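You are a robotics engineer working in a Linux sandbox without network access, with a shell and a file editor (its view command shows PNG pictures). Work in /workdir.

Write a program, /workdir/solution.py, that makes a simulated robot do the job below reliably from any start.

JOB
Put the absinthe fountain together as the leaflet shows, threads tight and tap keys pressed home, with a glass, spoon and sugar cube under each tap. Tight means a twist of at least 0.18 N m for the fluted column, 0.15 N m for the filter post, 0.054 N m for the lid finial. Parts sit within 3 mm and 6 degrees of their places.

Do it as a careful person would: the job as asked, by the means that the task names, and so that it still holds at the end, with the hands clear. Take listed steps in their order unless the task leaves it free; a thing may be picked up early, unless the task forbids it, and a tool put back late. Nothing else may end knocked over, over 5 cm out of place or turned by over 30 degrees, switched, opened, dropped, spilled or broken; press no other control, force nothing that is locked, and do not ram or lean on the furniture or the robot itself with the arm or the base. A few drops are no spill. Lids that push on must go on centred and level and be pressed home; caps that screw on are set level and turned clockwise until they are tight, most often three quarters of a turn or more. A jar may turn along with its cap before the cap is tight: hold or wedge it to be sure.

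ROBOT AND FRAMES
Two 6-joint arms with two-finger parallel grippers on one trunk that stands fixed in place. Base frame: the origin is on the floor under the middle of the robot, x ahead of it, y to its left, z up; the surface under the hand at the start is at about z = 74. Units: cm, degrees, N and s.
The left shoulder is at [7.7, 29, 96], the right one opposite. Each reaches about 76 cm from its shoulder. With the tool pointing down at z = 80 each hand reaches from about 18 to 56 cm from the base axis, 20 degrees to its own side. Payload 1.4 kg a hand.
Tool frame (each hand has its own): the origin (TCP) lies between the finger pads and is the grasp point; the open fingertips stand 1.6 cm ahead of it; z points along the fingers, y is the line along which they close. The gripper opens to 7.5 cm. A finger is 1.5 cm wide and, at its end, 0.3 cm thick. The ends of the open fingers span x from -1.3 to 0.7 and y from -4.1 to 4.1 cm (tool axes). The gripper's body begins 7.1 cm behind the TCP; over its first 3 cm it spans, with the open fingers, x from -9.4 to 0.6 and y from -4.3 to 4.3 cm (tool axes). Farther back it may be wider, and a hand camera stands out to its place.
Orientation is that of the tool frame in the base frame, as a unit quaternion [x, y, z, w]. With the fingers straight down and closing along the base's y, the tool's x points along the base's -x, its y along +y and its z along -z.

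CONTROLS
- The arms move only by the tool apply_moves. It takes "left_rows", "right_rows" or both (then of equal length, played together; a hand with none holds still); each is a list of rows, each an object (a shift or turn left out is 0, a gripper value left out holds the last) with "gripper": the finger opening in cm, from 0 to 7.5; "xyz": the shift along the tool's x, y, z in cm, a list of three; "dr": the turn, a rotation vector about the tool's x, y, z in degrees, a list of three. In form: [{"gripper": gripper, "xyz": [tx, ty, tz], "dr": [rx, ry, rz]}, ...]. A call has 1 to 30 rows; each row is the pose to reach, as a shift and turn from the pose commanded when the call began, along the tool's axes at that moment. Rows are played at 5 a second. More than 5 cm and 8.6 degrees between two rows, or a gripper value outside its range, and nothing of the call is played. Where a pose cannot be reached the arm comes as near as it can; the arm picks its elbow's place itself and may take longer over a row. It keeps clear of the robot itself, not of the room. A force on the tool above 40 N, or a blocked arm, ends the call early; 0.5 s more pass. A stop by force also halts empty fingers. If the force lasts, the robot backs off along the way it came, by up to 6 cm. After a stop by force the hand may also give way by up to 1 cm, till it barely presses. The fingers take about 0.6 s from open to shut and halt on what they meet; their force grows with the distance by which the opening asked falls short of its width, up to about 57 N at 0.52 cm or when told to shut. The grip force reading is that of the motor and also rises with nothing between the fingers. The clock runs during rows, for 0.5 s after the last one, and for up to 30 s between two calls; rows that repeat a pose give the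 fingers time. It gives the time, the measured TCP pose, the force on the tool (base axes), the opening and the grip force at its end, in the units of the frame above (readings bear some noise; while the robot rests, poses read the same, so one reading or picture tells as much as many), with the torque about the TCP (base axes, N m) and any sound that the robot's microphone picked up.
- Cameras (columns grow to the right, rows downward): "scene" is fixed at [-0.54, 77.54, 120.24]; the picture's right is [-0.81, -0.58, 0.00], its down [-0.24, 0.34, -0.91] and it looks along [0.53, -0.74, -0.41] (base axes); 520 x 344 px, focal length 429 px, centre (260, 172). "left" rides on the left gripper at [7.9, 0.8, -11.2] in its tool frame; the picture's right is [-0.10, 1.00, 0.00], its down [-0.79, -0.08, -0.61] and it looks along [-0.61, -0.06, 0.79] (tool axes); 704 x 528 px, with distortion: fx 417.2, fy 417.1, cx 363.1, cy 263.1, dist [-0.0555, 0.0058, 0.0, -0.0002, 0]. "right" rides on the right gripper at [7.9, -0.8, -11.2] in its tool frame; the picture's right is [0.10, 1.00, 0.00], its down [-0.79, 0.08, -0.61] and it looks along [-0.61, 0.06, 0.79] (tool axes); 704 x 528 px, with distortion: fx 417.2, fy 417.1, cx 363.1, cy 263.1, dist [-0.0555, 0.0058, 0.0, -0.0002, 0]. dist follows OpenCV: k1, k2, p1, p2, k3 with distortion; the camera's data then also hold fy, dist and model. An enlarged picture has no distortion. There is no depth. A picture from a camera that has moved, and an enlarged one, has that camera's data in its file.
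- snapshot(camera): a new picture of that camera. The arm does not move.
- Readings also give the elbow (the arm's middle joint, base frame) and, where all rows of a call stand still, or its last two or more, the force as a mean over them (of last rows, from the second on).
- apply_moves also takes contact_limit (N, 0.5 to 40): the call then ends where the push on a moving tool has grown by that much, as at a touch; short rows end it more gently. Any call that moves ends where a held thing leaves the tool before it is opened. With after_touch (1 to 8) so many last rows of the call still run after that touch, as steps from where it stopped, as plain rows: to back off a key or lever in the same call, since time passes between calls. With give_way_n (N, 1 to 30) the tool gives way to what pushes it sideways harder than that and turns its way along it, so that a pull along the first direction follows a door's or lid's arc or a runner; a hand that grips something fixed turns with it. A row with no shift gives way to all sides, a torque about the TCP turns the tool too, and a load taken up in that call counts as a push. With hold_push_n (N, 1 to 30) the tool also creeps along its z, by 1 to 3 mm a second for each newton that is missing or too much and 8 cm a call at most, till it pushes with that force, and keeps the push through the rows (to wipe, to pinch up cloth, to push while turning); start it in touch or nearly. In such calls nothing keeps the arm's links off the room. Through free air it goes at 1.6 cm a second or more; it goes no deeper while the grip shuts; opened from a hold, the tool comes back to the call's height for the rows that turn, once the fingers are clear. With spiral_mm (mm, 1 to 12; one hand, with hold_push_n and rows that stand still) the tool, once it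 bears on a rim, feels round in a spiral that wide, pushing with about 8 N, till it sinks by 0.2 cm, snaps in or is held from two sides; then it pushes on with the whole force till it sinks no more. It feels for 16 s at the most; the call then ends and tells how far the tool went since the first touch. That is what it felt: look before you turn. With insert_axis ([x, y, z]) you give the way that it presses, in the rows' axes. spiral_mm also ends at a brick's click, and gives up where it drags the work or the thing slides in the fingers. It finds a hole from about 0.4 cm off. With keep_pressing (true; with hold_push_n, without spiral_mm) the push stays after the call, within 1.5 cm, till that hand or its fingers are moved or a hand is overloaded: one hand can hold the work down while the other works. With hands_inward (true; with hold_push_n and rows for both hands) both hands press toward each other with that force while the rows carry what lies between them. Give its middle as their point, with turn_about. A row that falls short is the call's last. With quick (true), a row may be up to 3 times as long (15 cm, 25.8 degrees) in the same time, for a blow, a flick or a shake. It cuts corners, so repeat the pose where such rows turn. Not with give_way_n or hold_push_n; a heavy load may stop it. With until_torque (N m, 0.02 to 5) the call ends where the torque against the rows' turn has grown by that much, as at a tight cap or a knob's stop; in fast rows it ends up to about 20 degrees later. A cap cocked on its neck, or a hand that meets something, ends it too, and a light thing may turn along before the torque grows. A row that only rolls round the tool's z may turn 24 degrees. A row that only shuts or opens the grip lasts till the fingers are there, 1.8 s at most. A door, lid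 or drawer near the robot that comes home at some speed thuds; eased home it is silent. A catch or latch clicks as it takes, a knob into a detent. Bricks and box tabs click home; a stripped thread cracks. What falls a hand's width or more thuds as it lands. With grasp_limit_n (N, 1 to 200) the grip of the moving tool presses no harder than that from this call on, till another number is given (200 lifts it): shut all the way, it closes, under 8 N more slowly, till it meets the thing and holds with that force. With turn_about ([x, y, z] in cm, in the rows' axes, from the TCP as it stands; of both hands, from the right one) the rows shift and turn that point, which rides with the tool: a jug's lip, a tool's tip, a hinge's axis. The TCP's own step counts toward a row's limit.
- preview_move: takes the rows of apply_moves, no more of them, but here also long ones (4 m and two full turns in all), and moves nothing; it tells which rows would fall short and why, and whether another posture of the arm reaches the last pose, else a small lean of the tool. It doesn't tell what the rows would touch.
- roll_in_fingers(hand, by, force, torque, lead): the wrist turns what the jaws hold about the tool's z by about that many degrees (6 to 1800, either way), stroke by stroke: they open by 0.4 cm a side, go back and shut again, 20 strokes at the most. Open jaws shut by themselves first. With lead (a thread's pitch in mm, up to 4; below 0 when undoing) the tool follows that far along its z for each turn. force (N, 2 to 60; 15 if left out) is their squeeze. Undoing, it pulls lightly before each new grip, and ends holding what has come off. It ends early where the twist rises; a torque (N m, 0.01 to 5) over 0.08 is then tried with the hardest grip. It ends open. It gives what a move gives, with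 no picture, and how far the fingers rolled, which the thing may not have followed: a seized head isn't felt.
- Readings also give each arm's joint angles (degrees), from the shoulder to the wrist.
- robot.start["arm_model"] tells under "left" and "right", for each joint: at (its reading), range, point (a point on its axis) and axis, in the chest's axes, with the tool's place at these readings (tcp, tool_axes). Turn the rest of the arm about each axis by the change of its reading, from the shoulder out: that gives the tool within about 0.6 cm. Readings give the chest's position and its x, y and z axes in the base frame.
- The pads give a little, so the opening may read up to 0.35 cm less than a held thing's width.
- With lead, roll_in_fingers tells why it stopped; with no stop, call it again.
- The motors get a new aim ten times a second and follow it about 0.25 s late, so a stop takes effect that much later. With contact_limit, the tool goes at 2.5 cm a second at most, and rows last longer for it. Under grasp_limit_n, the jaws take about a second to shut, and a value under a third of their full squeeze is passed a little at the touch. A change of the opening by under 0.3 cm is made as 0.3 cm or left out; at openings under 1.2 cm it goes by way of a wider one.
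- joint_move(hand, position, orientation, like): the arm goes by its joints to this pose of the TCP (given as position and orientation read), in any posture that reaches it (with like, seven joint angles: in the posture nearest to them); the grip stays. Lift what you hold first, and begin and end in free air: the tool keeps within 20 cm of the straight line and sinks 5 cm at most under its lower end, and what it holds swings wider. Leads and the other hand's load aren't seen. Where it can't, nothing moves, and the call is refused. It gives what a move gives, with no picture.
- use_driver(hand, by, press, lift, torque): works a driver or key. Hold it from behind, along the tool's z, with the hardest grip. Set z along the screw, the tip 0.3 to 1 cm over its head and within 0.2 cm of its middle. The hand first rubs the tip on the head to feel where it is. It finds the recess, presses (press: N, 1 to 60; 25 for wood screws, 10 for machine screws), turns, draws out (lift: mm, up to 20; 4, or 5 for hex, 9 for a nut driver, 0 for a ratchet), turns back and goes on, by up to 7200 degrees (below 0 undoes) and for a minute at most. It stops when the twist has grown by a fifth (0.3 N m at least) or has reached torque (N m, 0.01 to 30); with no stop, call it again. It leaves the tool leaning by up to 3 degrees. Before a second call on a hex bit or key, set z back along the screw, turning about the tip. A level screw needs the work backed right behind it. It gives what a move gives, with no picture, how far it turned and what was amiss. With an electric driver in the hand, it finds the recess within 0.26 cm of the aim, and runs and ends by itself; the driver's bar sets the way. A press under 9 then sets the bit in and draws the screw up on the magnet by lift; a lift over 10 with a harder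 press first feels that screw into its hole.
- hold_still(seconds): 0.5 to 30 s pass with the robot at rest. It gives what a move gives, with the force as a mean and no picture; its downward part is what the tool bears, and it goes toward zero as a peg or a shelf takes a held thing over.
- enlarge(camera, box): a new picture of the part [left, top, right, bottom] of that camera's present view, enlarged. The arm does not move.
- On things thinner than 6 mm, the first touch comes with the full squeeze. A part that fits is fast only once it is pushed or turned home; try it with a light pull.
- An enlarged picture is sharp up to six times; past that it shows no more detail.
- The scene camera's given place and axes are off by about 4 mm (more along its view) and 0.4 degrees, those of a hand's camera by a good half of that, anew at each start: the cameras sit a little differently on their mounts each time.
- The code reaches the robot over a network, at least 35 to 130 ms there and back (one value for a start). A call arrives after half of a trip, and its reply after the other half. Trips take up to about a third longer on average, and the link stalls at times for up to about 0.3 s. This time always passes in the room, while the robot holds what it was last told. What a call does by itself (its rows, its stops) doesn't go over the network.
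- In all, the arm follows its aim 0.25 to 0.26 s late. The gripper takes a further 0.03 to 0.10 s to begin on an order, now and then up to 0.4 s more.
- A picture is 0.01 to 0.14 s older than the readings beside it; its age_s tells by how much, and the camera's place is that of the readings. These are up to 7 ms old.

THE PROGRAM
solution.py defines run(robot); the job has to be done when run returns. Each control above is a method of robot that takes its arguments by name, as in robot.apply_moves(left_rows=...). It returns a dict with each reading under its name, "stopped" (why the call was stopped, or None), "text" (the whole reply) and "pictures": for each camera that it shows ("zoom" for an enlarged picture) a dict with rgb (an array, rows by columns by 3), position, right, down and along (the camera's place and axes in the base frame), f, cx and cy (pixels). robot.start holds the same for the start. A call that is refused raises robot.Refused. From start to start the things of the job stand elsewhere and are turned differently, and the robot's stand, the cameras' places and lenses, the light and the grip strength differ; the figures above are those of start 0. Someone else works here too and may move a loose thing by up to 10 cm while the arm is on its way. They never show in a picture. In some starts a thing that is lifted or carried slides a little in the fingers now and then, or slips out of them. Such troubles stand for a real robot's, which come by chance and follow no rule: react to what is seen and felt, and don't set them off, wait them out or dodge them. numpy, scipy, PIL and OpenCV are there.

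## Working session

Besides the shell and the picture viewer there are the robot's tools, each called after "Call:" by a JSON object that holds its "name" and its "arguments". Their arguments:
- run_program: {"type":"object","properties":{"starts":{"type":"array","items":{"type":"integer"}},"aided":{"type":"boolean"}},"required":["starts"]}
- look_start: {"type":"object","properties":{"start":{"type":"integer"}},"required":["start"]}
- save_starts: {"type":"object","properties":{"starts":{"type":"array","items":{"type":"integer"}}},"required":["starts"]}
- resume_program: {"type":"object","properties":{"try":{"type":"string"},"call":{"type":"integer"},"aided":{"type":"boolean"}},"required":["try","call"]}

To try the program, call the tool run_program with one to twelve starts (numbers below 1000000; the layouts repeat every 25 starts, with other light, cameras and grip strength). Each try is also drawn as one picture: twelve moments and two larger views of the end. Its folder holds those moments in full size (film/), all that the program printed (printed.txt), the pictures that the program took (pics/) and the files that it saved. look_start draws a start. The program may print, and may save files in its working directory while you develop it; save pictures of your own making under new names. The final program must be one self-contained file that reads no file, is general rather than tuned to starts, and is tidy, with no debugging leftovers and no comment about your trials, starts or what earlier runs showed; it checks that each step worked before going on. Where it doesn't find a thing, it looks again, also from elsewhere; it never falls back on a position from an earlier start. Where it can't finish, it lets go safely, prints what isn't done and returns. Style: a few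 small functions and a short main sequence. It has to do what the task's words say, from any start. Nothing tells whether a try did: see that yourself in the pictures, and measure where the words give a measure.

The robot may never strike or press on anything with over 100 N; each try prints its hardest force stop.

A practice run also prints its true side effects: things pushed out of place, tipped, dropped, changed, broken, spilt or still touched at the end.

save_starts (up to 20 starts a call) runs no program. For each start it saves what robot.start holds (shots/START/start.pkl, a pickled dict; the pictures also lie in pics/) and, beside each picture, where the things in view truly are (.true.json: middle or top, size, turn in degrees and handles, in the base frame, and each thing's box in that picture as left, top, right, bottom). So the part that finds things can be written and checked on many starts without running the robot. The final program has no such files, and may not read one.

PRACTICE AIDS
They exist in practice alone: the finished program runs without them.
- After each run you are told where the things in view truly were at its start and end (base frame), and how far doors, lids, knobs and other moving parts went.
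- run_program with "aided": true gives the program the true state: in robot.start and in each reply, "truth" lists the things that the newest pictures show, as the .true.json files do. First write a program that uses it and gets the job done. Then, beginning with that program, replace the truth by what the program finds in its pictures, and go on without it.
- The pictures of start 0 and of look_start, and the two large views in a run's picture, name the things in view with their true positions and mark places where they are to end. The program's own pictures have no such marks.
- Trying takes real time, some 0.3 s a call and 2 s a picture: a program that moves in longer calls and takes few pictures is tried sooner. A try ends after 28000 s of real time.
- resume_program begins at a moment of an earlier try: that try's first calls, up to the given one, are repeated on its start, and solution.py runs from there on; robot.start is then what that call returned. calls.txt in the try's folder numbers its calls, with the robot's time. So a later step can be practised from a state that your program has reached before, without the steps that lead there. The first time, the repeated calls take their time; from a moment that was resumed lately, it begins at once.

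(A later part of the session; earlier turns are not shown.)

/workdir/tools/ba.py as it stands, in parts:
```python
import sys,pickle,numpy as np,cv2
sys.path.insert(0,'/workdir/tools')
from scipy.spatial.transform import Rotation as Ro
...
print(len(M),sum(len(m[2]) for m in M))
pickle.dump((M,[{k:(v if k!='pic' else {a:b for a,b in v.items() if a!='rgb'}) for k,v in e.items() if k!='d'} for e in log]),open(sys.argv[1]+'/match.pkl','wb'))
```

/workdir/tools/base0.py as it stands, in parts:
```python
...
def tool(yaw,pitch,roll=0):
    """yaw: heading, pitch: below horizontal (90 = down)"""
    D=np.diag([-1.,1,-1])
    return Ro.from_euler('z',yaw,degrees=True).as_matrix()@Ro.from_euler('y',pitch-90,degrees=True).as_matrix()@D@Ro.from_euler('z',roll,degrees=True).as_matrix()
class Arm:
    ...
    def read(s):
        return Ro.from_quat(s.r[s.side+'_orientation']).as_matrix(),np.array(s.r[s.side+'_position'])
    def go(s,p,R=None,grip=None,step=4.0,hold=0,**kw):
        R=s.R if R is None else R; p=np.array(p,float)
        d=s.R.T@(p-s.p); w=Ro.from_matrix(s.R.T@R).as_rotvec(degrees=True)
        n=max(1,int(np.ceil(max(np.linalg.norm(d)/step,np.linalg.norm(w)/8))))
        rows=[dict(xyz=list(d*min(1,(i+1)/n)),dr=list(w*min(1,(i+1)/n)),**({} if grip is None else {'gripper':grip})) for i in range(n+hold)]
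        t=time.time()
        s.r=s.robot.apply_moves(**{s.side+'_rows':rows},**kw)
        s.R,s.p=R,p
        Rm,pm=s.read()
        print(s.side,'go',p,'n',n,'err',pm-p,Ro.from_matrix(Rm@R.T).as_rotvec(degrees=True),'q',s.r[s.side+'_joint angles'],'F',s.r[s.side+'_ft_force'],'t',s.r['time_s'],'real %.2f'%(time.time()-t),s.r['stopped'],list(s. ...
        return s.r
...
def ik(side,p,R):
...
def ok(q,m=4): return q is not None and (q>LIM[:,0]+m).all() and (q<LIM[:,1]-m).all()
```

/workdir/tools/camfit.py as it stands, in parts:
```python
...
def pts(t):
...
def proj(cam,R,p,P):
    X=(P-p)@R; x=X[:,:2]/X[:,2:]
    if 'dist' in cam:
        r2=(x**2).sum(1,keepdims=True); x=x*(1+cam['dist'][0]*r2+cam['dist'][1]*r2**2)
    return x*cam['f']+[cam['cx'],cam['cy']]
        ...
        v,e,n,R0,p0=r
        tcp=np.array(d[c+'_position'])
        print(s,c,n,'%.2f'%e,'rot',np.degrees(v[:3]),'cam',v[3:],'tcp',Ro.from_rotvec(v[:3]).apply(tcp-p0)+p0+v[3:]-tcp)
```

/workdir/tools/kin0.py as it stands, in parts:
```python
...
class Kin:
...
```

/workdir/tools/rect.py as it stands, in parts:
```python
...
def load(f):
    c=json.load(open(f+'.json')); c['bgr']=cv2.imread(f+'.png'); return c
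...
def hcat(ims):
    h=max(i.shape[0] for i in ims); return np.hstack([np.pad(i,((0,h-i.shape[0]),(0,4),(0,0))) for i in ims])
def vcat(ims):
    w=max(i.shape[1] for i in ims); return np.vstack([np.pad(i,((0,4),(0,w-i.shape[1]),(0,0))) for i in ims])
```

View /workdir/tmp/a.png

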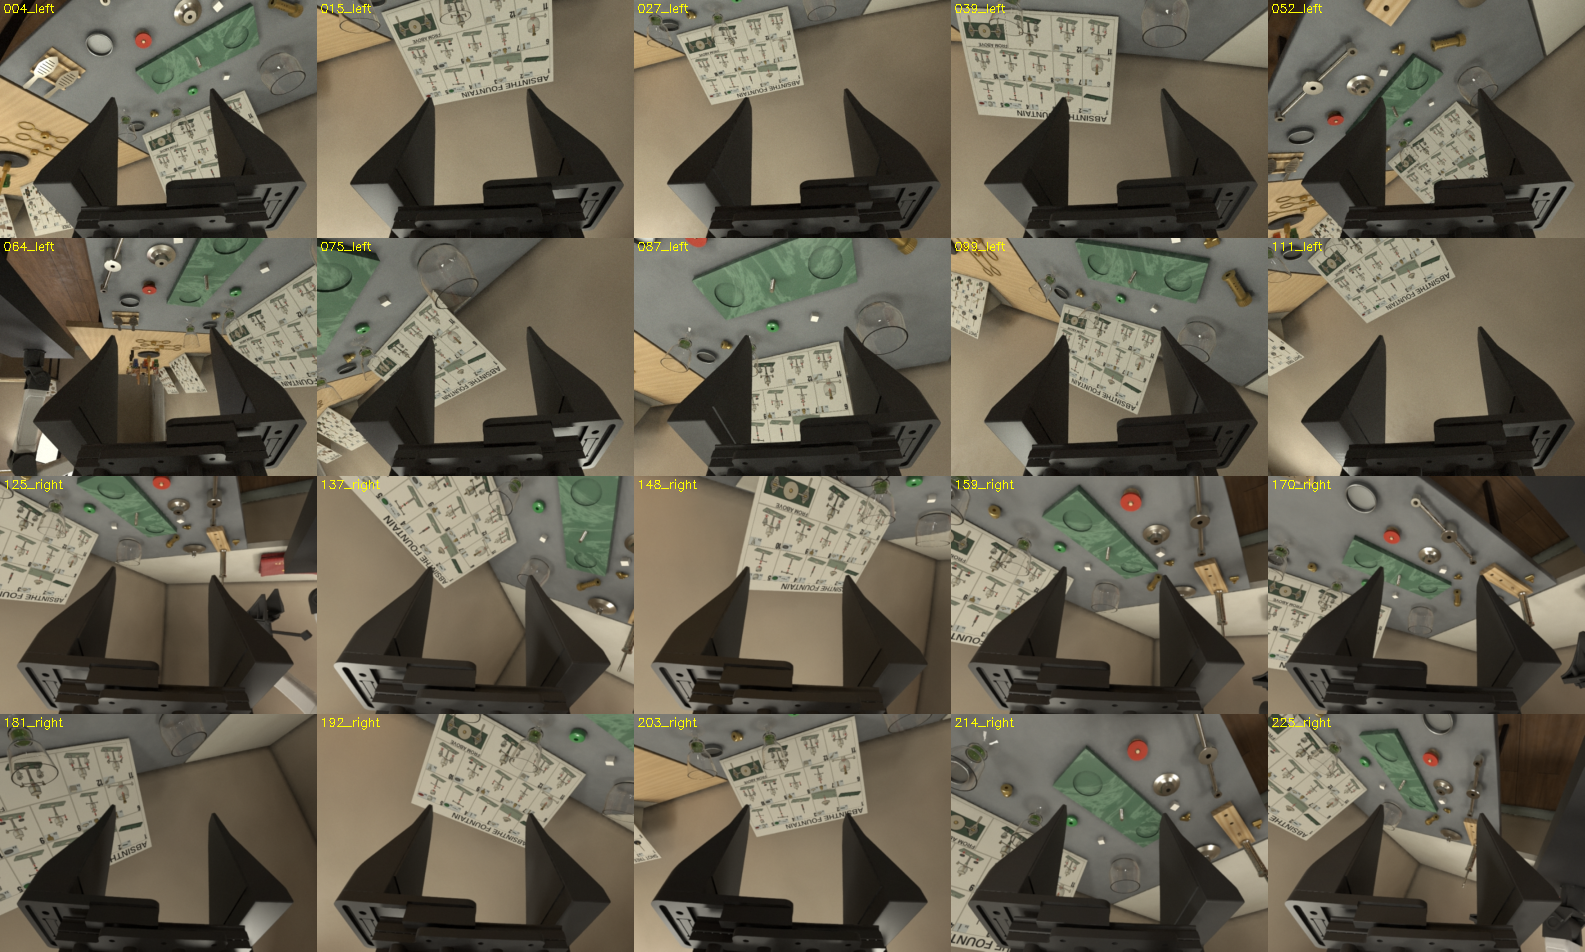

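```bash
cd /workdir; cat > tools/ba2.py <<'E'
import sys,pickle,numpy as np
sys.path.insert(0,'/workdir/tools')
from scipy.spatial.transform import Rotation as Ro
import scipy.sparse as sp
from camfit import pts,proj
np.set_printoptions(precision=2,suppress=True,linewidth=200)
M,log=pickle.load(open(sys.argv[1]+'/match.pkl','rb'))
off=np.cumsum([0]+[len(e['x']) for e in log]); N=len(log)
par=np.arange(off[-1]); 
E=np.concatenate([np.c_[off[i]+m[:,0],off[j]+m[:,1]] for i,j,m in M])
from scipy.sparse.csgraph import connected_components
n,lab=connected_components(sp.coo_matrix((np.ones(len(E)),(E[:,0],E[:,1])),shape=(off[-1],)*2),directed=False)
cam=np.repeat(np.arange(N),np.diff(off)); X=np.concatenate([e['x'] for e in log])
cnt=np.bincount(lab); u=np.unique(lab*1000+cam); ucnt=np.bincount(u//1000,minlength=n)
keep=(cnt[lab]>=3)&(cnt[lab]<=ucnt[lab]*1.1)
cam,X,lab=cam[keep],X[keep],np.unique(lab[keep],return_inverse=True)[1]; P=lab.max()+1
R=np.array([e['R'] for e in log]); p=np.array([e['p'] for e in log]); R0=R.copy(); p0=p.copy()
print(P,len(cam))
def skew(v):
    S=np.zeros(v.shape[:-1]+(3,3)); S[...,0,1]=-v[...,2];S[...,0,2]=v[...,1];S[...,1,2]=-v[...,0]; return S-np.swapaxes(S,-1,-2)
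def tri(w):
    d=np.einsum('nij,nj->ni',R[cam],np.c_[X,np.ones(len(X))]); d/=np.linalg.norm(d,axis=1,keepdims=True)
    A=(np.eye(3)-d[:,:,None]*d[:,None,:])*w[:,None,None]; H=np.zeros((P,3,3)); b=np.zeros((P,3))
    np.add.at(H,lab,A); np.add.at(b,lab,np.einsum('nij,nj->ni',A,p[cam])); return np.linalg.solve(H+1e-9*np.eye(3),b[...,None])[...,0]
Q=tri(np.ones(len(cam)))
boxes=[[(pts(t),np.array(t['box'])) for t in (e['truth'] or []) if 'box' in t and pts(t) is not None] for e in log]
print('boxes',sum(map(len,boxes)))
for it,sc in enumerate([30,20,10,5,3,2,1,1,.6,.5,.5,.5,.5,.5,.5,.5]):
    if it in(2,4,6): Q=tri(w+1e-6)
    d=Q[lab]-p[cam]; Y=np.einsum('nji,nj->ni',R[cam],d); z=np.maximum(Y[:,2],1)
    r=(Y[:,:2]/z[:,None]-X)*417; e2=(r**2).sum(1); w=1/(1+e2/sc**2)**2*(Y[:,2]>8)
    Jp=np.zeros((len(z),2,3)); Jp[:,0,0]=Jp[:,1,1]=417/z; Jp[:,:,2]=-417*Y[:,:2]/z[:,None]**2
    Jq=Jp@np.swapaxes(R[cam],1,2); Jc=np.concatenate([Jq@skew(d),-Jq],2)
    s=np.sqrt(w)[:,None,None]/.3; Jq=Jq*s; Jc=Jc*s; rr=r*s[:,0]
    V=np.zeros((P,3,3)); np.add.at(V,lab,np.swapaxes(Jq,1,2)@Jq); V+=1e-3*np.eye(3); gq=np.zeros((P,3)); np.add.at(gq,lab,np.einsum('nij,ni->nj',Jq,rr))
    U=np.zeros((N,6,6)); np.add.at(U,cam,np.swapaxes(Jc,1,2)@Jc); gc=np.zeros((N,6)); np.add.at(gc,cam,np.einsum('nij,ni->nj',Jc,rr))
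    W=np.swapaxes(Jc,1,2)@Jq
    Ws=sp.coo_matrix((W.ravel(),((cam[:,None,None]*6+np.arange(6)[:,None]+0*np.arange(3)).ravel(),(lab[:,None,None]*3+np.arange(3)+0*np.arange(6)[:,None]).ravel())),shape=(6*N,3*P)).tocsr()
    Vi=sp.block_diag(list(np.linalg.inv(V))).tocsr()
    for i in range(N):
        pr=np.r_[[1/.06**2]*3,[1/1.5**2]*3]; U[i]+=np.diag(pr); gc[i]+=pr*np.r_[Ro.from_matrix(R[i]@R0[i].T).as_rotvec(),p[i]-p0[i]]
        if boxes[i]:
            def f(v):
                o=[]
                for Pp,b in boxes[i]:
                    u=proj(log[i]['pic'],Ro.from_rotvec(v[:3]).as_matrix()@R[i],p[i]+v[3:],Pp); o+=list(np.r_[u.min(0),u.max(0)]-b)
                return np.array(o)
            f0=f(np.zeros(6)); J=np.array([(f(v)-f0)/1e-5 for v in np.eye(6)*1e-5]).T; wb=1/(1+f0**2/(2*sc+.5)**2)**2/1.5**2
            U[i]+=J.T@(J*wb[:,None]); gc[i]+=J.T@(f0*wb)
    S=sp.block_diag(list(U)).toarray()-(Ws@Vi@Ws.T).toarray(); dc=-np.linalg.solve(S,gc.ravel()-Ws@(Vi@gq.ravel()))
    Q=Q-(Vi@(gq.ravel()+Ws.T@dc)).reshape(-1,3); dc=dc.reshape(-1,6); R=Ro.from_rotvec(dc[:,:3]).as_matrix()@R; p=p+dc[:,3:]
print('med',np.median(np.sqrt(e2)),(e2<1).mean())
C=np.linalg.inv(S); sd=np.sqrt(np.diag(C)).reshape(-1,6)
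for i,e in enumerate(log): e['Rt']=R[i]; e['pt']=p[i]; e['sd']=sd[i]
pickle.dump(log,open(sys.argv[1]+'/ba.pkl','wb'))
for i,e in list(enumerate(log))[::4]:
    s=e['side']; tcp=np.array(e['read'][s+'_position']); dR=R[i]@R0[i].T; Rt=Ro.from_quat(e['read'][s+'_orientation']).as_matrix()
    print(s[0],np.array(e['read'][s+'_joint angles'])[[0,1,3,4,5,6]].round(),'rot(tool)',Rt.T@Ro.from_matrix(dR).as_rotvec(degrees=True),'tcp',dR@(tcp-p0[i])+p[i]-tcp,'sd',np.degrees(sd[i,:3].max()).round(2),sd[i,3:].max().round(2))
E
time python3 tools/ba2.py runs/005_start0
```

```text
2445 29595
boxes 0
med 0.244112951409321 0.8673424564960297
l [47. 12. 74. 75. 99. 24.] rot(tool) [-3.75  0.3   4.59] tcp [ 0.13  1.04 -0.2 ] sd 0.29 0.18
l [ 44.  12.  97.  30. 120.  30.] rot(tool) [-2.82 -0.31  4.95] tcp [-0.08  0.82 -0.1 ] sd 0.29 0.16
l [ 52.  18.  66.  78. 116.  73.] rot(tool) [-2.07 -2.79  5.12] tcp [-0.12  1.05 -0.17] sd 0.29 0.17
l [ 80.  -8. 123.  23. 146.  68.] rot(tool) [-1.23 -3.3   6.27] tcp [ 0.84  1.23 -0.56] sd 0.3 0.21
l [ 28. -16. 116.  54.  99.  19.] rot(tool) [-2.84  0.53  4.31] tcp [-0.    0.62 -0.65] sd 0.29 0.19
l [ 18. -26. 128.  45. 100. -22.] rot(tool) [-1.28  2.19  3.84] tcp [ 0.04  0.31 -0.6 ] sd 0.29 0.22
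l [-15.  24.  79.  52.  43. -76.] rot(tool) [1.68 1.82 1.59] tcp [-0.09 -1.22 -0.85] sd 0.29 0.28
l [ 19.  16.  86.  47.  84. -58.] rot(tool) [0.56 2.94 3.59] tcp [-0.24 -0.07 -0.17] sd 0.29 0.21
l [15. 32. 62. 37. 88. -2.] rot(tool) [-1.69  2.24  3.28] tcp [-0.48 -0.06 -0.47] sd 0.29 0.19
l [19. 37. 54. 78. 98. 26.] rot(tool) [-2.82  0.46  4.21] tcp [-0.39  0.3   0.15] sd 0.29 0.17
l [  6. -13. 111.  47.  62.  19.] rot(tool) [-2.38  1.36  2.45] tcp [-0.16  0.16 -1.23] sd 0.29 0.19
l [-12. -38. 159. -23.  56.  10.] rot(tool) [-1.53  1.22  0.51] tcp [ 1.04 -0.16 -1.4 ] sd 0.35 0.29
l [ 72. -39. 156.  -8. 147.  85.] rot(tool) [ 0.14 -2.28  5.94] tcp [ 0.81  0.76 -1.52] sd 0.29 0.2
r [ -2.  13.  92.  43.  50. -45.] rot(tool) [-0.73 -0.3  -1.88] tcp [-0.61  0.38  0.92] sd 0.29 0.23
r [ 30.   9.  92.  16. 111. -46.] rot(tool) [-1.6   0.2  -4.27] tcp [-0.17  0.12 -0.02] sd 0.29 0.2
r [-10.  22.  92.  16.  58. -24.] rot(tool) [-1.08  0.33 -2.23] tcp [-0.7  0.2  1. ] sd 0.29 0.25
r [ 36.  14.  95.  28. 100.  11.] rot(tool) [-0.41  2.1  -3.55] tcp [-0.41 -0.32 -0.08] sd 0.29 0.16
r [42. 11. 82. 71. 89. -3.] rot(tool) [-0.59  1.93 -2.05] tcp [-0.42 -0.24 -0.01] sd 0.29 0.17
r [ 60.   1.  77.  81. 105.  33.] rot(tool) [ 0.88  2.54 -2.93] tcp [-0.47 -0.38 -0.46] sd 0.29 0.19
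r [  0.  16. 116. -10.  39.  27.] rot(tool) [-0.33  1.61 -2.16] tcp [-0.47  0.03  0.62] sd 0.29 0.19
r [ 30.  -3. 121.   7. 116.  -1.] rot(tool) [-0.86  1.39 -4.18] tcp [-0.16 -0.19  0.1 ] sd 0.29 0.18
r [ 56.   3. 110.  34. 130.  62.] rot(tool) [ 1.29  1.87 -4.61] tcp [-0.24 -0.55 -0.5 ] sd 0.29 0.17
r [ 58.  32.  73.  32. 142. -10.] rot(tool) [-1.16  1.12 -5.25] tcp [ 0.33 -0.43 -0.48] sd 0.29 0.16
r [  4.  39.  53.  57.  48. -15.] rot(tool) [-0.74  0.44 -1.72] tcp [-0.66 -0.08  0.92] sd 0.29 0.21
r [ 49. -28. 136.  28. 105. -27.] rot(tool) [-1.46  1.41 -3.66] tcp [-0.05 -0.05 -0.3 ] sd 0.29 0.19
real	0m3.143s
user	0m3.341s
sys	0m0.048s
```

```bash
cd /workdir; cat > tools/kfit.py <<'E'
import sys,pickle,numpy as np
sys.path.insert(0,'/workdir/tools')
from scipy.spatial.transform import Rotation as Ro
from scipy.optimize import least_squares
from base0 import ik
np.set_printoptions(precision=2,suppress=True,linewidth=200)
log=pickle.load(open(sys.argv[1]+'/ba.pkl','rb'))
PT=np.array([[0,0,0],[2,0,0],[2,0,26.4],[26.5,0,32.4],[26.5,0,25.],[26.5,0,20]]); 
def fk(side,q,geo=None):
    s=1 if side=='left' else -1; n=len(q)
    AX=np.array([[0,0,-s],[0,1,0],[0,1,0],[0,1,0],[s,0,0],[0,0,s]],float); o=np.array([6,30*s,96.])
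    R=np.tile(np.eye(3),(n,1,1)); t=np.zeros((n,3)); P=[];A=[];Ts=[]
    a=np.radians(q-[0,0,90,90,90,0])
    for i in range(6):
        if geo is not None:
            g=Ro.from_rotvec(np.radians(geo[i,:3])).as_matrix(); t=R@(PT[i]-g@PT[i]+geo[i,3:])+t; R=R@g
        P.append(R@PT[i]+t+o); A.append(R@AX[i]); r=Ro.from_rotvec(a[:,i,None]*AX[i]).as_matrix()
        t=np.einsum('nij,nj->ni',R,PT[i]-r@PT[i])+t; R=R@r; Ts.append((R,t+o))
    return R@np.diag([-1.,1,-1]),R@np.array([22.1,0,8.37])+t+o,np.array(P),np.array(A),Ts
def torque(side,q):
    R,p,P,A,Ts=fk(side,q)
    com=[(1,[2,0,13],1.2),(2,[14,0,31],1.0),(3,[27,0,27],.45),(4,[26.5,0,22],.4),(5,[26,0,16],.7)]
    T=np.zeros((len(q),6))
    for l,c,m in com:
        X=Ts[l][0]@np.array(c)+Ts[l][1]
        for j in range(l+1): T[:,j]+=(np.cross(X-P[j],[0,0,-9.81*m])*A[j]).sum(1)/100
    return T
D={}
for s in('left','right'):
    L=[e for e in log if e['side']==s and e['sd'][3:].max()<.45]
    Rr=np.array([Ro.from_quat(e['read'][s+'_orientation']).as_matrix() for e in L]); pr=np.array([e['read'][s+'_position'] for e in L])
    qj=np.array([np.array(e['read'][s+'_joint angles'])[[0,1,3,4,5,6]] for e in L])
    Rm=Ro.from_matrix(np.swapaxes(Rr,1,2)@np.array([e['R'] for e in L])).mean().as_matrix(); pm=np.einsum('nji,nj->ni',Rr,np.array([e['p'] for e in L])-pr).mean(0)
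    # tool pose from the camera's reading (more digits)
    Rr=np.array([e['R'] for e in L])@Rm.T
    q=np.array([ik(s,p,R) for p,R in zip(pr,Rr)])
    print(s,len(L),'ik-read',(q-qj).mean(0),(q-qj).std(0),pm,Ro.from_matrix(Rm).as_rotvec(degrees=True))
    D[s]=dict(q=q,Rm=Rm,pm=pm,Rt=np.array([e['Rt'] for e in L]),pt=np.array([e['pt'] for e in L]),T=torque(s,q),dq=np.sign(np.diff(q,axis=0,prepend=q[:1])))
def run(terms,show=True):
    sizes=dict(off=6,mount=6,base=6,sag=6,gain=6,sign=6,dirn=6,geo=36,s1=12,s2=12)
    sig=dict(off=3,mount=.3,base=.3,sag=1,gain=2,sign=1,dirn=1,geo=.3,s1=2,s2=1)
    n=sum(sizes[t] for t in terms)
    def un(v):
        o={};k=0
        for t in terms: o[t]=v[k:k+sizes[t]]; k+=sizes[t]
        return o
    def res(v,full=False):
        out=[];pri=[v[:7]*.01];ex={}
        G=Ro.from_rotvec(np.radians(v[:3])).as_matrix()
        for k,s in enumerate(D):
            d=D[s]; w=un(v[7+k*n:7+(k+1)*n]); q=d['q']; dq=np.zeros_like(q); a=np.radians(q-[0,0,90,0,90,0])
            for t in w: pri.append(w[t]/sig[t]*.1)
            z=np.zeros(6)
            dq=w.get('off',z)+w.get('sag',z)*d['T']+w.get('gain',z)*a+w.get('sign',z)*np.tanh(d['T']/.03)+w.get('dirn',z)*d['dq']
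            if 's1' in w: dq=dq+w['s1'][:6]*np.sin(a)+w['s1'][6:]*np.cos(a)
            if 's2' in w: dq=dq+w['s2'][:6]*np.sin(2*a)+w['s2'][6:]*np.cos(2*a)
            R,p,*_=fk(s,q+dq,w['geo'].reshape(6,6) if 'geo' in w else None)
            m=w.get('mount',z); pc=p+R@(d['pm']+m[3:]); Rc=R@Ro.from_rotvec(np.radians(m[:3])).as_matrix()@d['Rm']
            b=w.get('base',z); B=Ro.from_rotvec(np.radians(b[:3])).as_matrix(); o=np.array([6,30-60*k,92]); pc=(pc-o)@B.T+o+b[3:]; Rc=B@Rc
            pt=(d['pt']-[50,0,90])@G.T*(1+v[6]/100)+[50,0,90]+v[3:6]; Rt=G@d['Rt']
            e=np.c_[Ro.from_matrix(Rt@np.swapaxes(Rc,1,2)).as_rotvec(degrees=True),pt-pc]; out.append(e.ravel()); ex[s]=(e,w)
        return ex if full else np.concatenate(out+pri)
    S=least_squares(res,np.zeros(7+2*n),loss='soft_l1',f_scale=.3,max_nfev=12); ex=res(S.x,True)
    print('==',terms,'gauge',S.x[:7])
    for s,(e,w) in ex.items():
        print('  ',s,'rms',1.48*np.median(abs(e),0),*(f'{t} {w[t]}' for t in w if show and t!='geo'))
    return ex
if __name__=='__main__':
    run(['off']); run(['off','mount']); run(['off','mount','sag']); run(['off','mount','gain']); run(['off','mount','sag','gain'])
    run(['off','mount','sag','gain','sign'],0);run(['off','mount','sag','gain','dirn'],0);run(['off','mount','sag','gain','geo'],0);run(['off','mount','sag','s1','s2'],0)
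E
time python3 tools/kfit.py runs/005_start0
```

```text
left 49 ik-read [-0.01  0.01 -0.02  0.02  0.    0.  ] [0.04 0.04 0.05 0.05 0.04 0.04] [  7.97   0.9  -11.24] [-28.39 -31.34  91.77]
right 50 ik-read [-0.   -0.    0.01 -0.01 -0.02 -0.  ] [0.04 0.05 0.05 0.06 0.07 0.05] [  7.99  -0.78 -11.19] [-30.53 -27.69  81.13]
== ['off'] gauge [ 1.16  1.51  0.7  -0.37  0.77 -0.86  1.63]
   left rms [0.15 0.14 0.1  0.1  0.08 0.12] off [ 0.58  0.49 -0.35  3.53  3.26 -2.99]
   right rms [0.19 0.22 0.17 0.09 0.08 0.06] off [-0.31  0.55 -0.49  2.41 -2.58 -2.72]
== ['off', 'mount'] gauge [ 1.09  1.55  0.92 -0.52  0.93 -0.9   1.31]
   left rms [0.16 0.14 0.11 0.1  0.1  0.09] off [ 0.41  0.26  0.25  3.19  3.15 -2.23] mount [-0.11 -0.02  0.69  0.01  0.05 -0.1 ]
   right rms [0.15 0.18 0.21 0.07 0.09 0.05] off [-0.1   0.36 -0.23  2.24 -2.74 -2.13] mount [ 0.21  0.25 -0.63 -0.09 -0.08  0.12]
== ['off', 'mount', 'sag'] gauge [ 1.09  1.88  0.88 -0.63  0.88 -1.11  1.37]
   left rms [0.09 0.06 0.12 0.08 0.09 0.07] off [ 0.46  0.17 -0.02  3.18  3.07 -2.79] mount [-0.11  0.05  0.04  0.02 -0.08 -0.06] sag [0.   0.04 0.03 0.22 0.33 1.27]
   right rms [0.1  0.07 0.16 0.07 0.09 0.06] off [-0.15  0.1  -0.56  2.19 -2.85 -2.64] mount [ 0.19  0.18 -0.03 -0.07  0.02  0.17] sag [0.   0.05 0.05 0.34 1.18 0.94]
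== ['off', 'mount', 'gain'] gauge [ 1.07  1.81  0.9  -0.64  0.88 -0.95  1.25]
   left rms [0.08 0.09 0.1  0.09 0.09 0.07] off [ 0.48  0.31  0.03  3.66  3.08 -2.78] mount [-0.11  0.12  0.05  0.02 -0.1  -0.09] gain [-0.04  0.2  -0.05 -0.27 -0.04 -0.11]
   right rms [0.09 0.08 0.16 0.09 0.09 0.06] off [-0.05  0.42 -0.41  2.9  -2.79 -2.67] mount [ 0.19  0.17 -0.03 -0.08  0.04  0.13] gain [-0.15  0.15 -0.16 -0.36 -0.62 -0.06]
== ['off', 'mount', 'sag', 'gain'] gauge [ 1.08  1.85  0.88 -0.61  0.88 -1.09  1.38]
   left rms [0.09 0.06 0.11 0.06 0.09 0.07] off [ 0.48  0.59 -0.3   3.08  3.06 -2.78] mount [-0.11  0.11  0.04  0.04 -0.07 -0.04] sag [-0.   -0.04  0.06  0.29  0.74  0.17] gain [-0.02  0.65  0.13  0.04  0.29 -0.11]
   right rms [0.09 0.07 0.16 0.07 0.09 0.06] off [-0.08  0.35 -0.68  2.17 -2.83 -2.66] mount [ 0.19  0.16 -0.03 -0.05  0.02  0.16] sag [-0.    0.02  0.06  0.37  1.09  0.01] gain [-0.13  0.26  0.03  0.01 -0.1  -0.06]
== ['off', 'mount', 'sag', 'gain', 'sign'] gauge [ 1.07  1.86  0.88 -0.6   0.87 -1.11  1.39]
   left rms [0.08 0.05 0.11 0.05 0.09 0.07]
   right rms [0.09 0.05 0.17 0.07 0.09 0.06]
== ['off', 'mount', 'sag', 'gain', 'dirn'] gauge [ 1.08  1.87  0.88 -0.59  0.88 -1.11  1.4 ]
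   left rms [0.09 0.06 0.06 0.04 0.06 0.06]
   right rms [0.09 0.06 0.07 0.04 0.04 0.06]
== ['off', 'mount', 'sag', 'gain', 'geo'] gauge [ 1.16  1.79  0.91 -0.72  0.85 -0.95  1.  ]
   left rms [0.06 0.05 0.12 0.05 0.08 0.07]
   right rms [0.04 0.06 0.14 0.06 0.08 0.04]
== ['off', 'mount', 'sag', 's1', 's2'] gauge [ 1.06  1.85  0.91 -0.6   0.88 -1.13  1.36]
   left rms [0.07 0.04 0.11 0.06 0.08 0.06]
   right rms [0.08 0.05 0.16 0.07 0.08 0.05]
real	0m4.669s
user	0m8.927s
sys	0m0.076s
```

```bash
cd /workdir; python3 - runs/005_start0 <<'E'
import sys; sys.path.insert(0,'tools')
from kfit import *
ex=run(['off','mount','sag','sign','dirn'])
ex=run(['off','mount','sag','sign','dirn','base'])
ex=run(['off','mount','sag','sign','dirn','geo'])
for s in ex: print(ex[s][1]['geo'].reshape(6,6).ravel())
print(D['left']['T'].mean(0),D['left']['T'].std(0))
for s in range(20):
    d=pickle.load(open(f'shots/{s}/start.pkl','rb')); o=[]
    for k in('left','right'):
        R=Ro.from_quat(d[k+'_orientation']).as_matrix(); c=d['pictures'][k]; o+=[R.T@(c['position']-d[k+'_position']),Ro.from_matrix(R.T@np.c_[c['right'],c['down'],c['along']]).as_rotvec(degrees=True)]
    if s<4: print(*o)
E
```

```text
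left 49 ik-read [-0.01  0.01 -0.02  0.02  0.    0.  ] [0.04 0.04 0.05 0.05 0.04 0.04] [  7.97   0.9  -11.24] [-28.39 -31.34  91.77]
right 50 ik-read [-0.   -0.    0.01 -0.01 -0.02 -0.  ] [0.04 0.05 0.05 0.06 0.07 0.05] [  7.99  -0.78 -11.19] [-30.53 -27.69  81.13]
== ['off', 'mount', 'sag', 'sign', 'dirn'] gauge [ 1.08  1.89  0.88 -0.62  0.88 -1.12  1.34]
   left rms [0.09 0.04 0.04 0.05 0.06 0.07] off [ 0.46  0.12 -0.    2.84  3.06 -2.77] mount [-0.11  0.02  0.04  0.01 -0.08 -0.04] sag [0.   0.04 0.02 0.26 0.19 0.04] sign [ 0.    0.09 -0.    0.3   0.07  0.12] dirn [-0.09 -0.01  0.02 -0.   -0.   -0.01]
   right rms [0.07 0.04 0.06 0.05 0.04 0.06] off [-0.14 -0.43 -0.58  1.95 -2.86 -2.66] mount [ 0.18  0.19 -0.03 -0.08  0.02  0.18] sag [-0.    0.05  0.07  0.34  0.82 -0.02] sign [-0.    0.53 -0.06  0.21  0.11  0.02] dirn [-0.12 -0.02  0.01  0.01 -0.01 -0.03]
== ['off', 'mount', 'sag', 'sign', 'dirn', 'base'] gauge [ 1.22  1.85  0.96 -0.65  0.95 -1.02  1.17]
   left rms [0.06 0.04 0.05 0.04 0.05 0.06] off [ 0.35  0.24 -0.31  3.11  3.02 -2.77] mount [-0.1   0.12  0.03 -0.05 -0.04 -0.04] sag [-0.    0.04  0.05  0.23  0.41 -0.01] sign [-0.    0.07 -0.03  0.33  0.07  0.05] dirn [-0.1  -0.02  0.01 -0.01 -0.01 -0.02] base [ 0.08 -0.35 -0.   -0.   -0.07 -0.08]
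   right rms [0.04 0.04 0.05 0.03 0.03 0.05] off [-0.05 -0.86 -0.14  1.85 -2.79 -2.69] mount [ 0.19  0.08 -0.03 -0.07  0.01  0.18] sag [-0.    0.05  0.01  0.33  0.63 -0.02] sign [ 0.    0.64 -0.02  0.2   0.07  0.02] dirn [-0.13 -0.03 -0.    0.01 -0.02 -0.02] base [-0.    0.35 -0.    0.    0.07  0.08]
== ['off', 'mount', 'sag', 'sign', 'dirn', 'geo'] gauge [ 0.93  1.29  0.57 -0.6   0.44 -0.36  0.65]
   left rms [0.05 0.04 0.05 0.04 0.05 0.06] off [ 0.34  0.2   0.26  0.68  1.34 -1.25] mount [-0.06  0.12  0.77 -0.11  0.08 -0.01] sag [0.   0.04 0.08 0.21 0.26 0.  ] sign [-0.    0.07  0.25  0.64  0.08  0.05] dirn [-0.09 -0.02  0.01 -0.01 -0.01 -0.02]
   right rms [0.04 0.04 0.04 0.03 0.03 0.04] off [-0.22 -0.05  0.07  0.39 -1.25 -1.2 ] mount [ 0.2   0.09 -0.72 -0.13 -0.12  0.07] sag [-0.    0.05  0.07  0.27  0.47 -0.  ] sign [0.   0.04 0.06 0.37 0.08 0.04] dirn [-0.13 -0.03 -0.    0.01 -0.02 -0.01]
[-0.12 -0.88 -0.2   0.35 -0.32  0.   -0.05  0.12 -0.19  0.04 -0.02  0.    0.01  0.15 -0.03 -0.07 -0.02 -0.14 -0.02  0.4  -0.02 -0.26 -0.02  0.52  0.87  0.4   0.04 -0.02 -0.02  0.08  0.85  0.   -0.79
 -0.02  0.11  0.01]
[-0.34 -0.14 -0.13 -0.01  0.06  0.2   0.01 -0.03 -0.13 -0.03  0.01  0.2  -0.03  0.04 -0.01 -0.14  0.01 -0.13 -0.01  0.22  0.03 -0.24  0.01  0.39  0.79  0.23  0.02  0.03  0.01  0.03  0.79 -0.08  0.76
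  0.03  0.01 -0.07]
[ 0.    6.04  5.91  0.98 -0.04 -0.  ] [0.   3.3  0.39 0.35 0.25 0.01]
[  7.95   0.92 -11.25] [-28.29 -31.34  91.82] [  7.95  -0.8  -11.15] [-30.51 -27.62  81.11]
[  7.81   0.67 -11.2 ] [-28.42 -31.51  91.68] [  7.98  -0.71 -11.14] [-30.57 -27.83  81.04]
[  7.93   0.97 -11.21] [-28.3  -31.55  91.82] [  7.98  -0.82 -11.16] [-30.46 -27.8   81.13]
[  7.8    0.84 -11.24] [-28.56 -31.36  91.67] [  7.99  -0.75 -11.13] [-30.57 -27.85  81.  ]
```

```bash
cd /workdir
cat > tools/nav0.py <<'E'
from base0 import *
from kin0 import Kin
def goj(a,p,R,grip=None):
    robot=a.robot; q0=ik(a.side,a.p,a.R); q1=ik(a.side,np.array(p),R); assert ok(q1,0),(p,q1)
    k=Kin(robot.start,a.side); n=int(max(3,abs(q1-q0).max()/2.5)); rows=[]
    for i in range(1,n+1):
        Ri,pi,_,_=k.fk(q0+(q1-q0)*i/n); pi[2]=max(pi[2],min(a.p[2],p[2]))
        if i==n: Ri,pi=R,np.array(p,float)
        rows.append((Ri,pi))
    for j in range(0,n,28):
        ch=rows[j:j+28]
        a.r=robot.apply_moves(**{a.side+'_rows':[dict(xyz=list(a.R.T@(pi-a.p)),dr=list(Ro.from_matrix(a.R.T@Ri).as_rotvec(degrees=True)),**({} if grip is None else dict(gripper=grip))) for Ri,pi in ch+ch[-1:]]})
        a.R,a.p=ch[-1]
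    if a.r['stopped']: print(a.r['stopped'])
E
cat > solution.py <<'E'
import sys
sys.path.insert(0,'/workdir/tools')
from nav0 import *
def run(robot):
    L,R=Arm(robot,'left'),Arm(robot,'right'); log=[]
    def shot(a,name,box=None,cam=None):
        cam=cam or a.side
        r=robot.snapshot(camera=cam) if box is None else robot.enlarge(camera=cam,box=box)
        log.append(dict(name=name,side=cam,read={k:v for k,v in a.r.items() if k not in('pictures','truth')},pic=list(r['pictures'].values())[0]))
    def view(a,name,tgt,dist,yaw,pitch,w=300):
        Rm=tool(yaw,pitch); d=Rm@[-.33,0,.944]; p=np.array(tgt)-d*dist-Rm@[7.9,0,-11.2]
        try: goj(a,p,Rm)
        except AssertionError as e: print(name,e); return
        shot(a,name+'_full'); x=363+(-40 if a.side=='left' else 0)
        shot(a,name,[x-w//2,max(0,130-w*3//8),x+w//2,max(0,130-w*3//8)+w*3//4])
    goj(R,[25,-35,100],tool(0,85))
    view(L,'post',[53.1,28.5,75],28,0,80,240); view(L,'key',[43.3,20.5,74.5],24,0,80,150); view(L,'cross',[33.5,8,76],28,-15,85,420)
    view(L,'plinth',[54,7,75],34,-20,70,440);view(L,'rack',[36,32,76],38,0,85,360);view(L,'bowl',[69.8,25,80],30,0,60,300)
    view(L,'leaf',[84,4,86],40,-10,45,400)
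    for b in ([150,20,330,155],[310,20,490,155],[150,110,330,245],[310,110,490,245]): shot(L,'leafz',b)
    goj(L,[28,35,102],tool(0,85))
    view(R,'spoon',[37.4,-26,75.5],28,0,85,330); view(R,'saucer',[37.9,-9.8,74.5],24,10,85,200); view(R,'finial',[68.2,-14.2,75],32,10,60,150); view(R,'glass',[61,-21.5,79],30,0,40,300)
    # the left gripper as the right camera sees it
    goj(R,[38,-22,108],tool(60,15)); goj(L,[45,14,106],tool(-10,15)); 
    Rm=tool(80,15); goj(R,[40,-16,107],Rm)
    for g in (7.5,0):
        goj(L,L.p,L.R,g); R.r=L.r; shot(R,'gripR%d'%g); shot(L,'gripS%d'%g,[150,0,400,165],'scene'); shot(L,'self%d'%g)
    goj(R,[25,-35,100],tool(0,85),0); shot(R,'selfR')
    goj(L,[42,30,103],tool(35,10),0); shot(L,'gripS',None,'scene')
    goj(L,[42,25,100],tool(35,40),0); shot(L,'gripS',None,'scene')
    pickle.dump(log,open('geo.pkl','wb'))
E
```

```text
(no output)
```

Call:
{"name": "run_program", "arguments": {"starts": [0]}}

```text
start 0: the program ran to its end; ended at 83 s after 58 calls; force stops 0; side effects: none; picture: runs/006_start0/film.png
truly, at the start (base frame, cm): marble plinth middle [54.0, 7.0, 76.5], turned -90.0 degrees; bell foot middle [43.0, 9.7, 75.1], turned 174.0 degrees; green knop middle [65.6, 1.1, 74.8], turned 30.0 degrees; tap crosspiece middle [33.5, 8.0, 75.5], turned 76.0 degrees; rubber gasket middle [42.3, -1.2, 75.6], turned -101.0 degrees; fountain bowl middle [69.8, 25.1, 78.5], turned 88.0 degrees; domed lid middle [48.4, 39.9, 76.2], turned 90.0 degrees; pewter saucer middle [37.9, -9.8, 74.7], turned 92.0 degrees; absinthe glass middle [61.0, -21.5, 79.2], turned 178.0 degrees; slotted spoon middle [34.7, -26.3, 75.6], turned -86.0 degrees; sugar cube middle [44.7, 15.4, 74.7], turned 108.0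 degrees; pewter saucer middle [70.6, -23.9, 74.7], turned -114.0 degrees; absinthe glass middle [68.4, -6.5, 79.2], turned 103.0 degrees; slotted spoon middle [40.1, -25.9, 75.6], turned -86.0 degrees; sugar cube middle [66.1, 11.7, 74.7], turned -121.0 degrees; fluted column middle [37.0, 41.2, 84.6], turned -90.0 degrees
truly, at the end (base frame, cm): marble plinth middle [54.0, 7.0, 76.5], turned -90.0 degrees; bell foot middle [43.0, 9.7, 75.1], turned 174.0 degrees; green knop middle [65.6, 1.1, 74.8], turned 30.0 degrees; tap crosspiece middle [33.5, 8.0, 75.5], turned 76.0 degrees; rubber gasket middle [42.3, -1.2, 75.6], turned -101.0 degrees; fountain bowl middle [69.8, 25.1, 78.5], turned 88.0 degrees; domed lid middle [48.4, 39.9, 76.2], turned 90.0 degrees; pewter saucer middle [37.9, -9.8, 74.7], turned 92.0 degrees; absinthe glass middle [61.0, -21.5, 79.2], turned 178.0 degrees; slotted spoon middle [34.7, -26.3, 75.6], turned -86.0 degrees; sugar cube middle [44.7, 15.4, 74.7], turned 108.0 degrees; pewter saucer middle [70.6, -23.9, 74.7], turned -114.0 degrees; absinthe glass middle [68.4, -6.5, 79.2], turned 103.0 degrees; slotted spoon middle [40.1, -25.9, 75.6], turned -86.0 degrees; sugar cube middle [66.1, 11.7, 74.7], turned -121.0 degrees; fluted column middle [37.0, 41.2, 84.6], turned -90.0 degrees
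```

```bash
cd /workdir; python3 - <<'E'
import pickle,cv2,numpy as np,sys
sys.path.insert(0,'tools'); from rect import *
G=pickle.load(open('runs/006_start0/geo.pkl','rb'))
print([(i,e['name']) for i,e in enumerate(G)])
def m(sel,cols,sc,f):
    ims=[cv2.resize(e['pic']['rgb'][:,:,::-1],None,fx=sc,fy=sc,interpolation=cv2.INTER_AREA) for e in G if sel(e['name'])]
    cv2.imwrite(f,vcat([hcat(ims[i:i+cols]) for i in range(0,len(ims),cols)]))
m(lambda n:'full' not in n and not n.startswith(('grip','self','leaf')),4,.55,'tmp/a.png')
m(lambda n:n.startswith(('grip','self')),3,.7,'tmp/b.png')
ims=[e['pic']['rgb'][::-1,::-1,::-1] for e in G if e['name']=='leafz'][::-1]
cv2.imwrite('tmp/c.png',vcat([hcat(ims[:2]),hcat(ims[2:])]))
E
```

```text
[(0, 'post_full'), (1, 'post'), (2, 'key_full'), (3, 'key'), (4, 'cross_full'), (5, 'cross'), (6, 'plinth_full'), (7, 'plinth'), (8, 'rack_full'), (9, 'rack'), (10, 'bowl_full'), (11, 'bowl'), (12, 'leaf_full'), (13, 'leaf'), (14, 'leafz'), (15, 'leafz'), (16, 'leafz'), (17, 'leafz'), (18, 'spoon_full'), (19, 'spoon'), (20, 'saucer_full'), (21, 'saucer'), (22, 'finial_full'), (23, 'finial'), (24, 'glass_full'), (25, 'glass'), (26, 'gripR7'), (27, 'gripS7'), (28, 'self7'), (29, 'gripR0'), (30, 'gripS0'), (31, 'self0'), (32, 'selfR'), (33, 'gripS'), (34, 'gripS')]
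```

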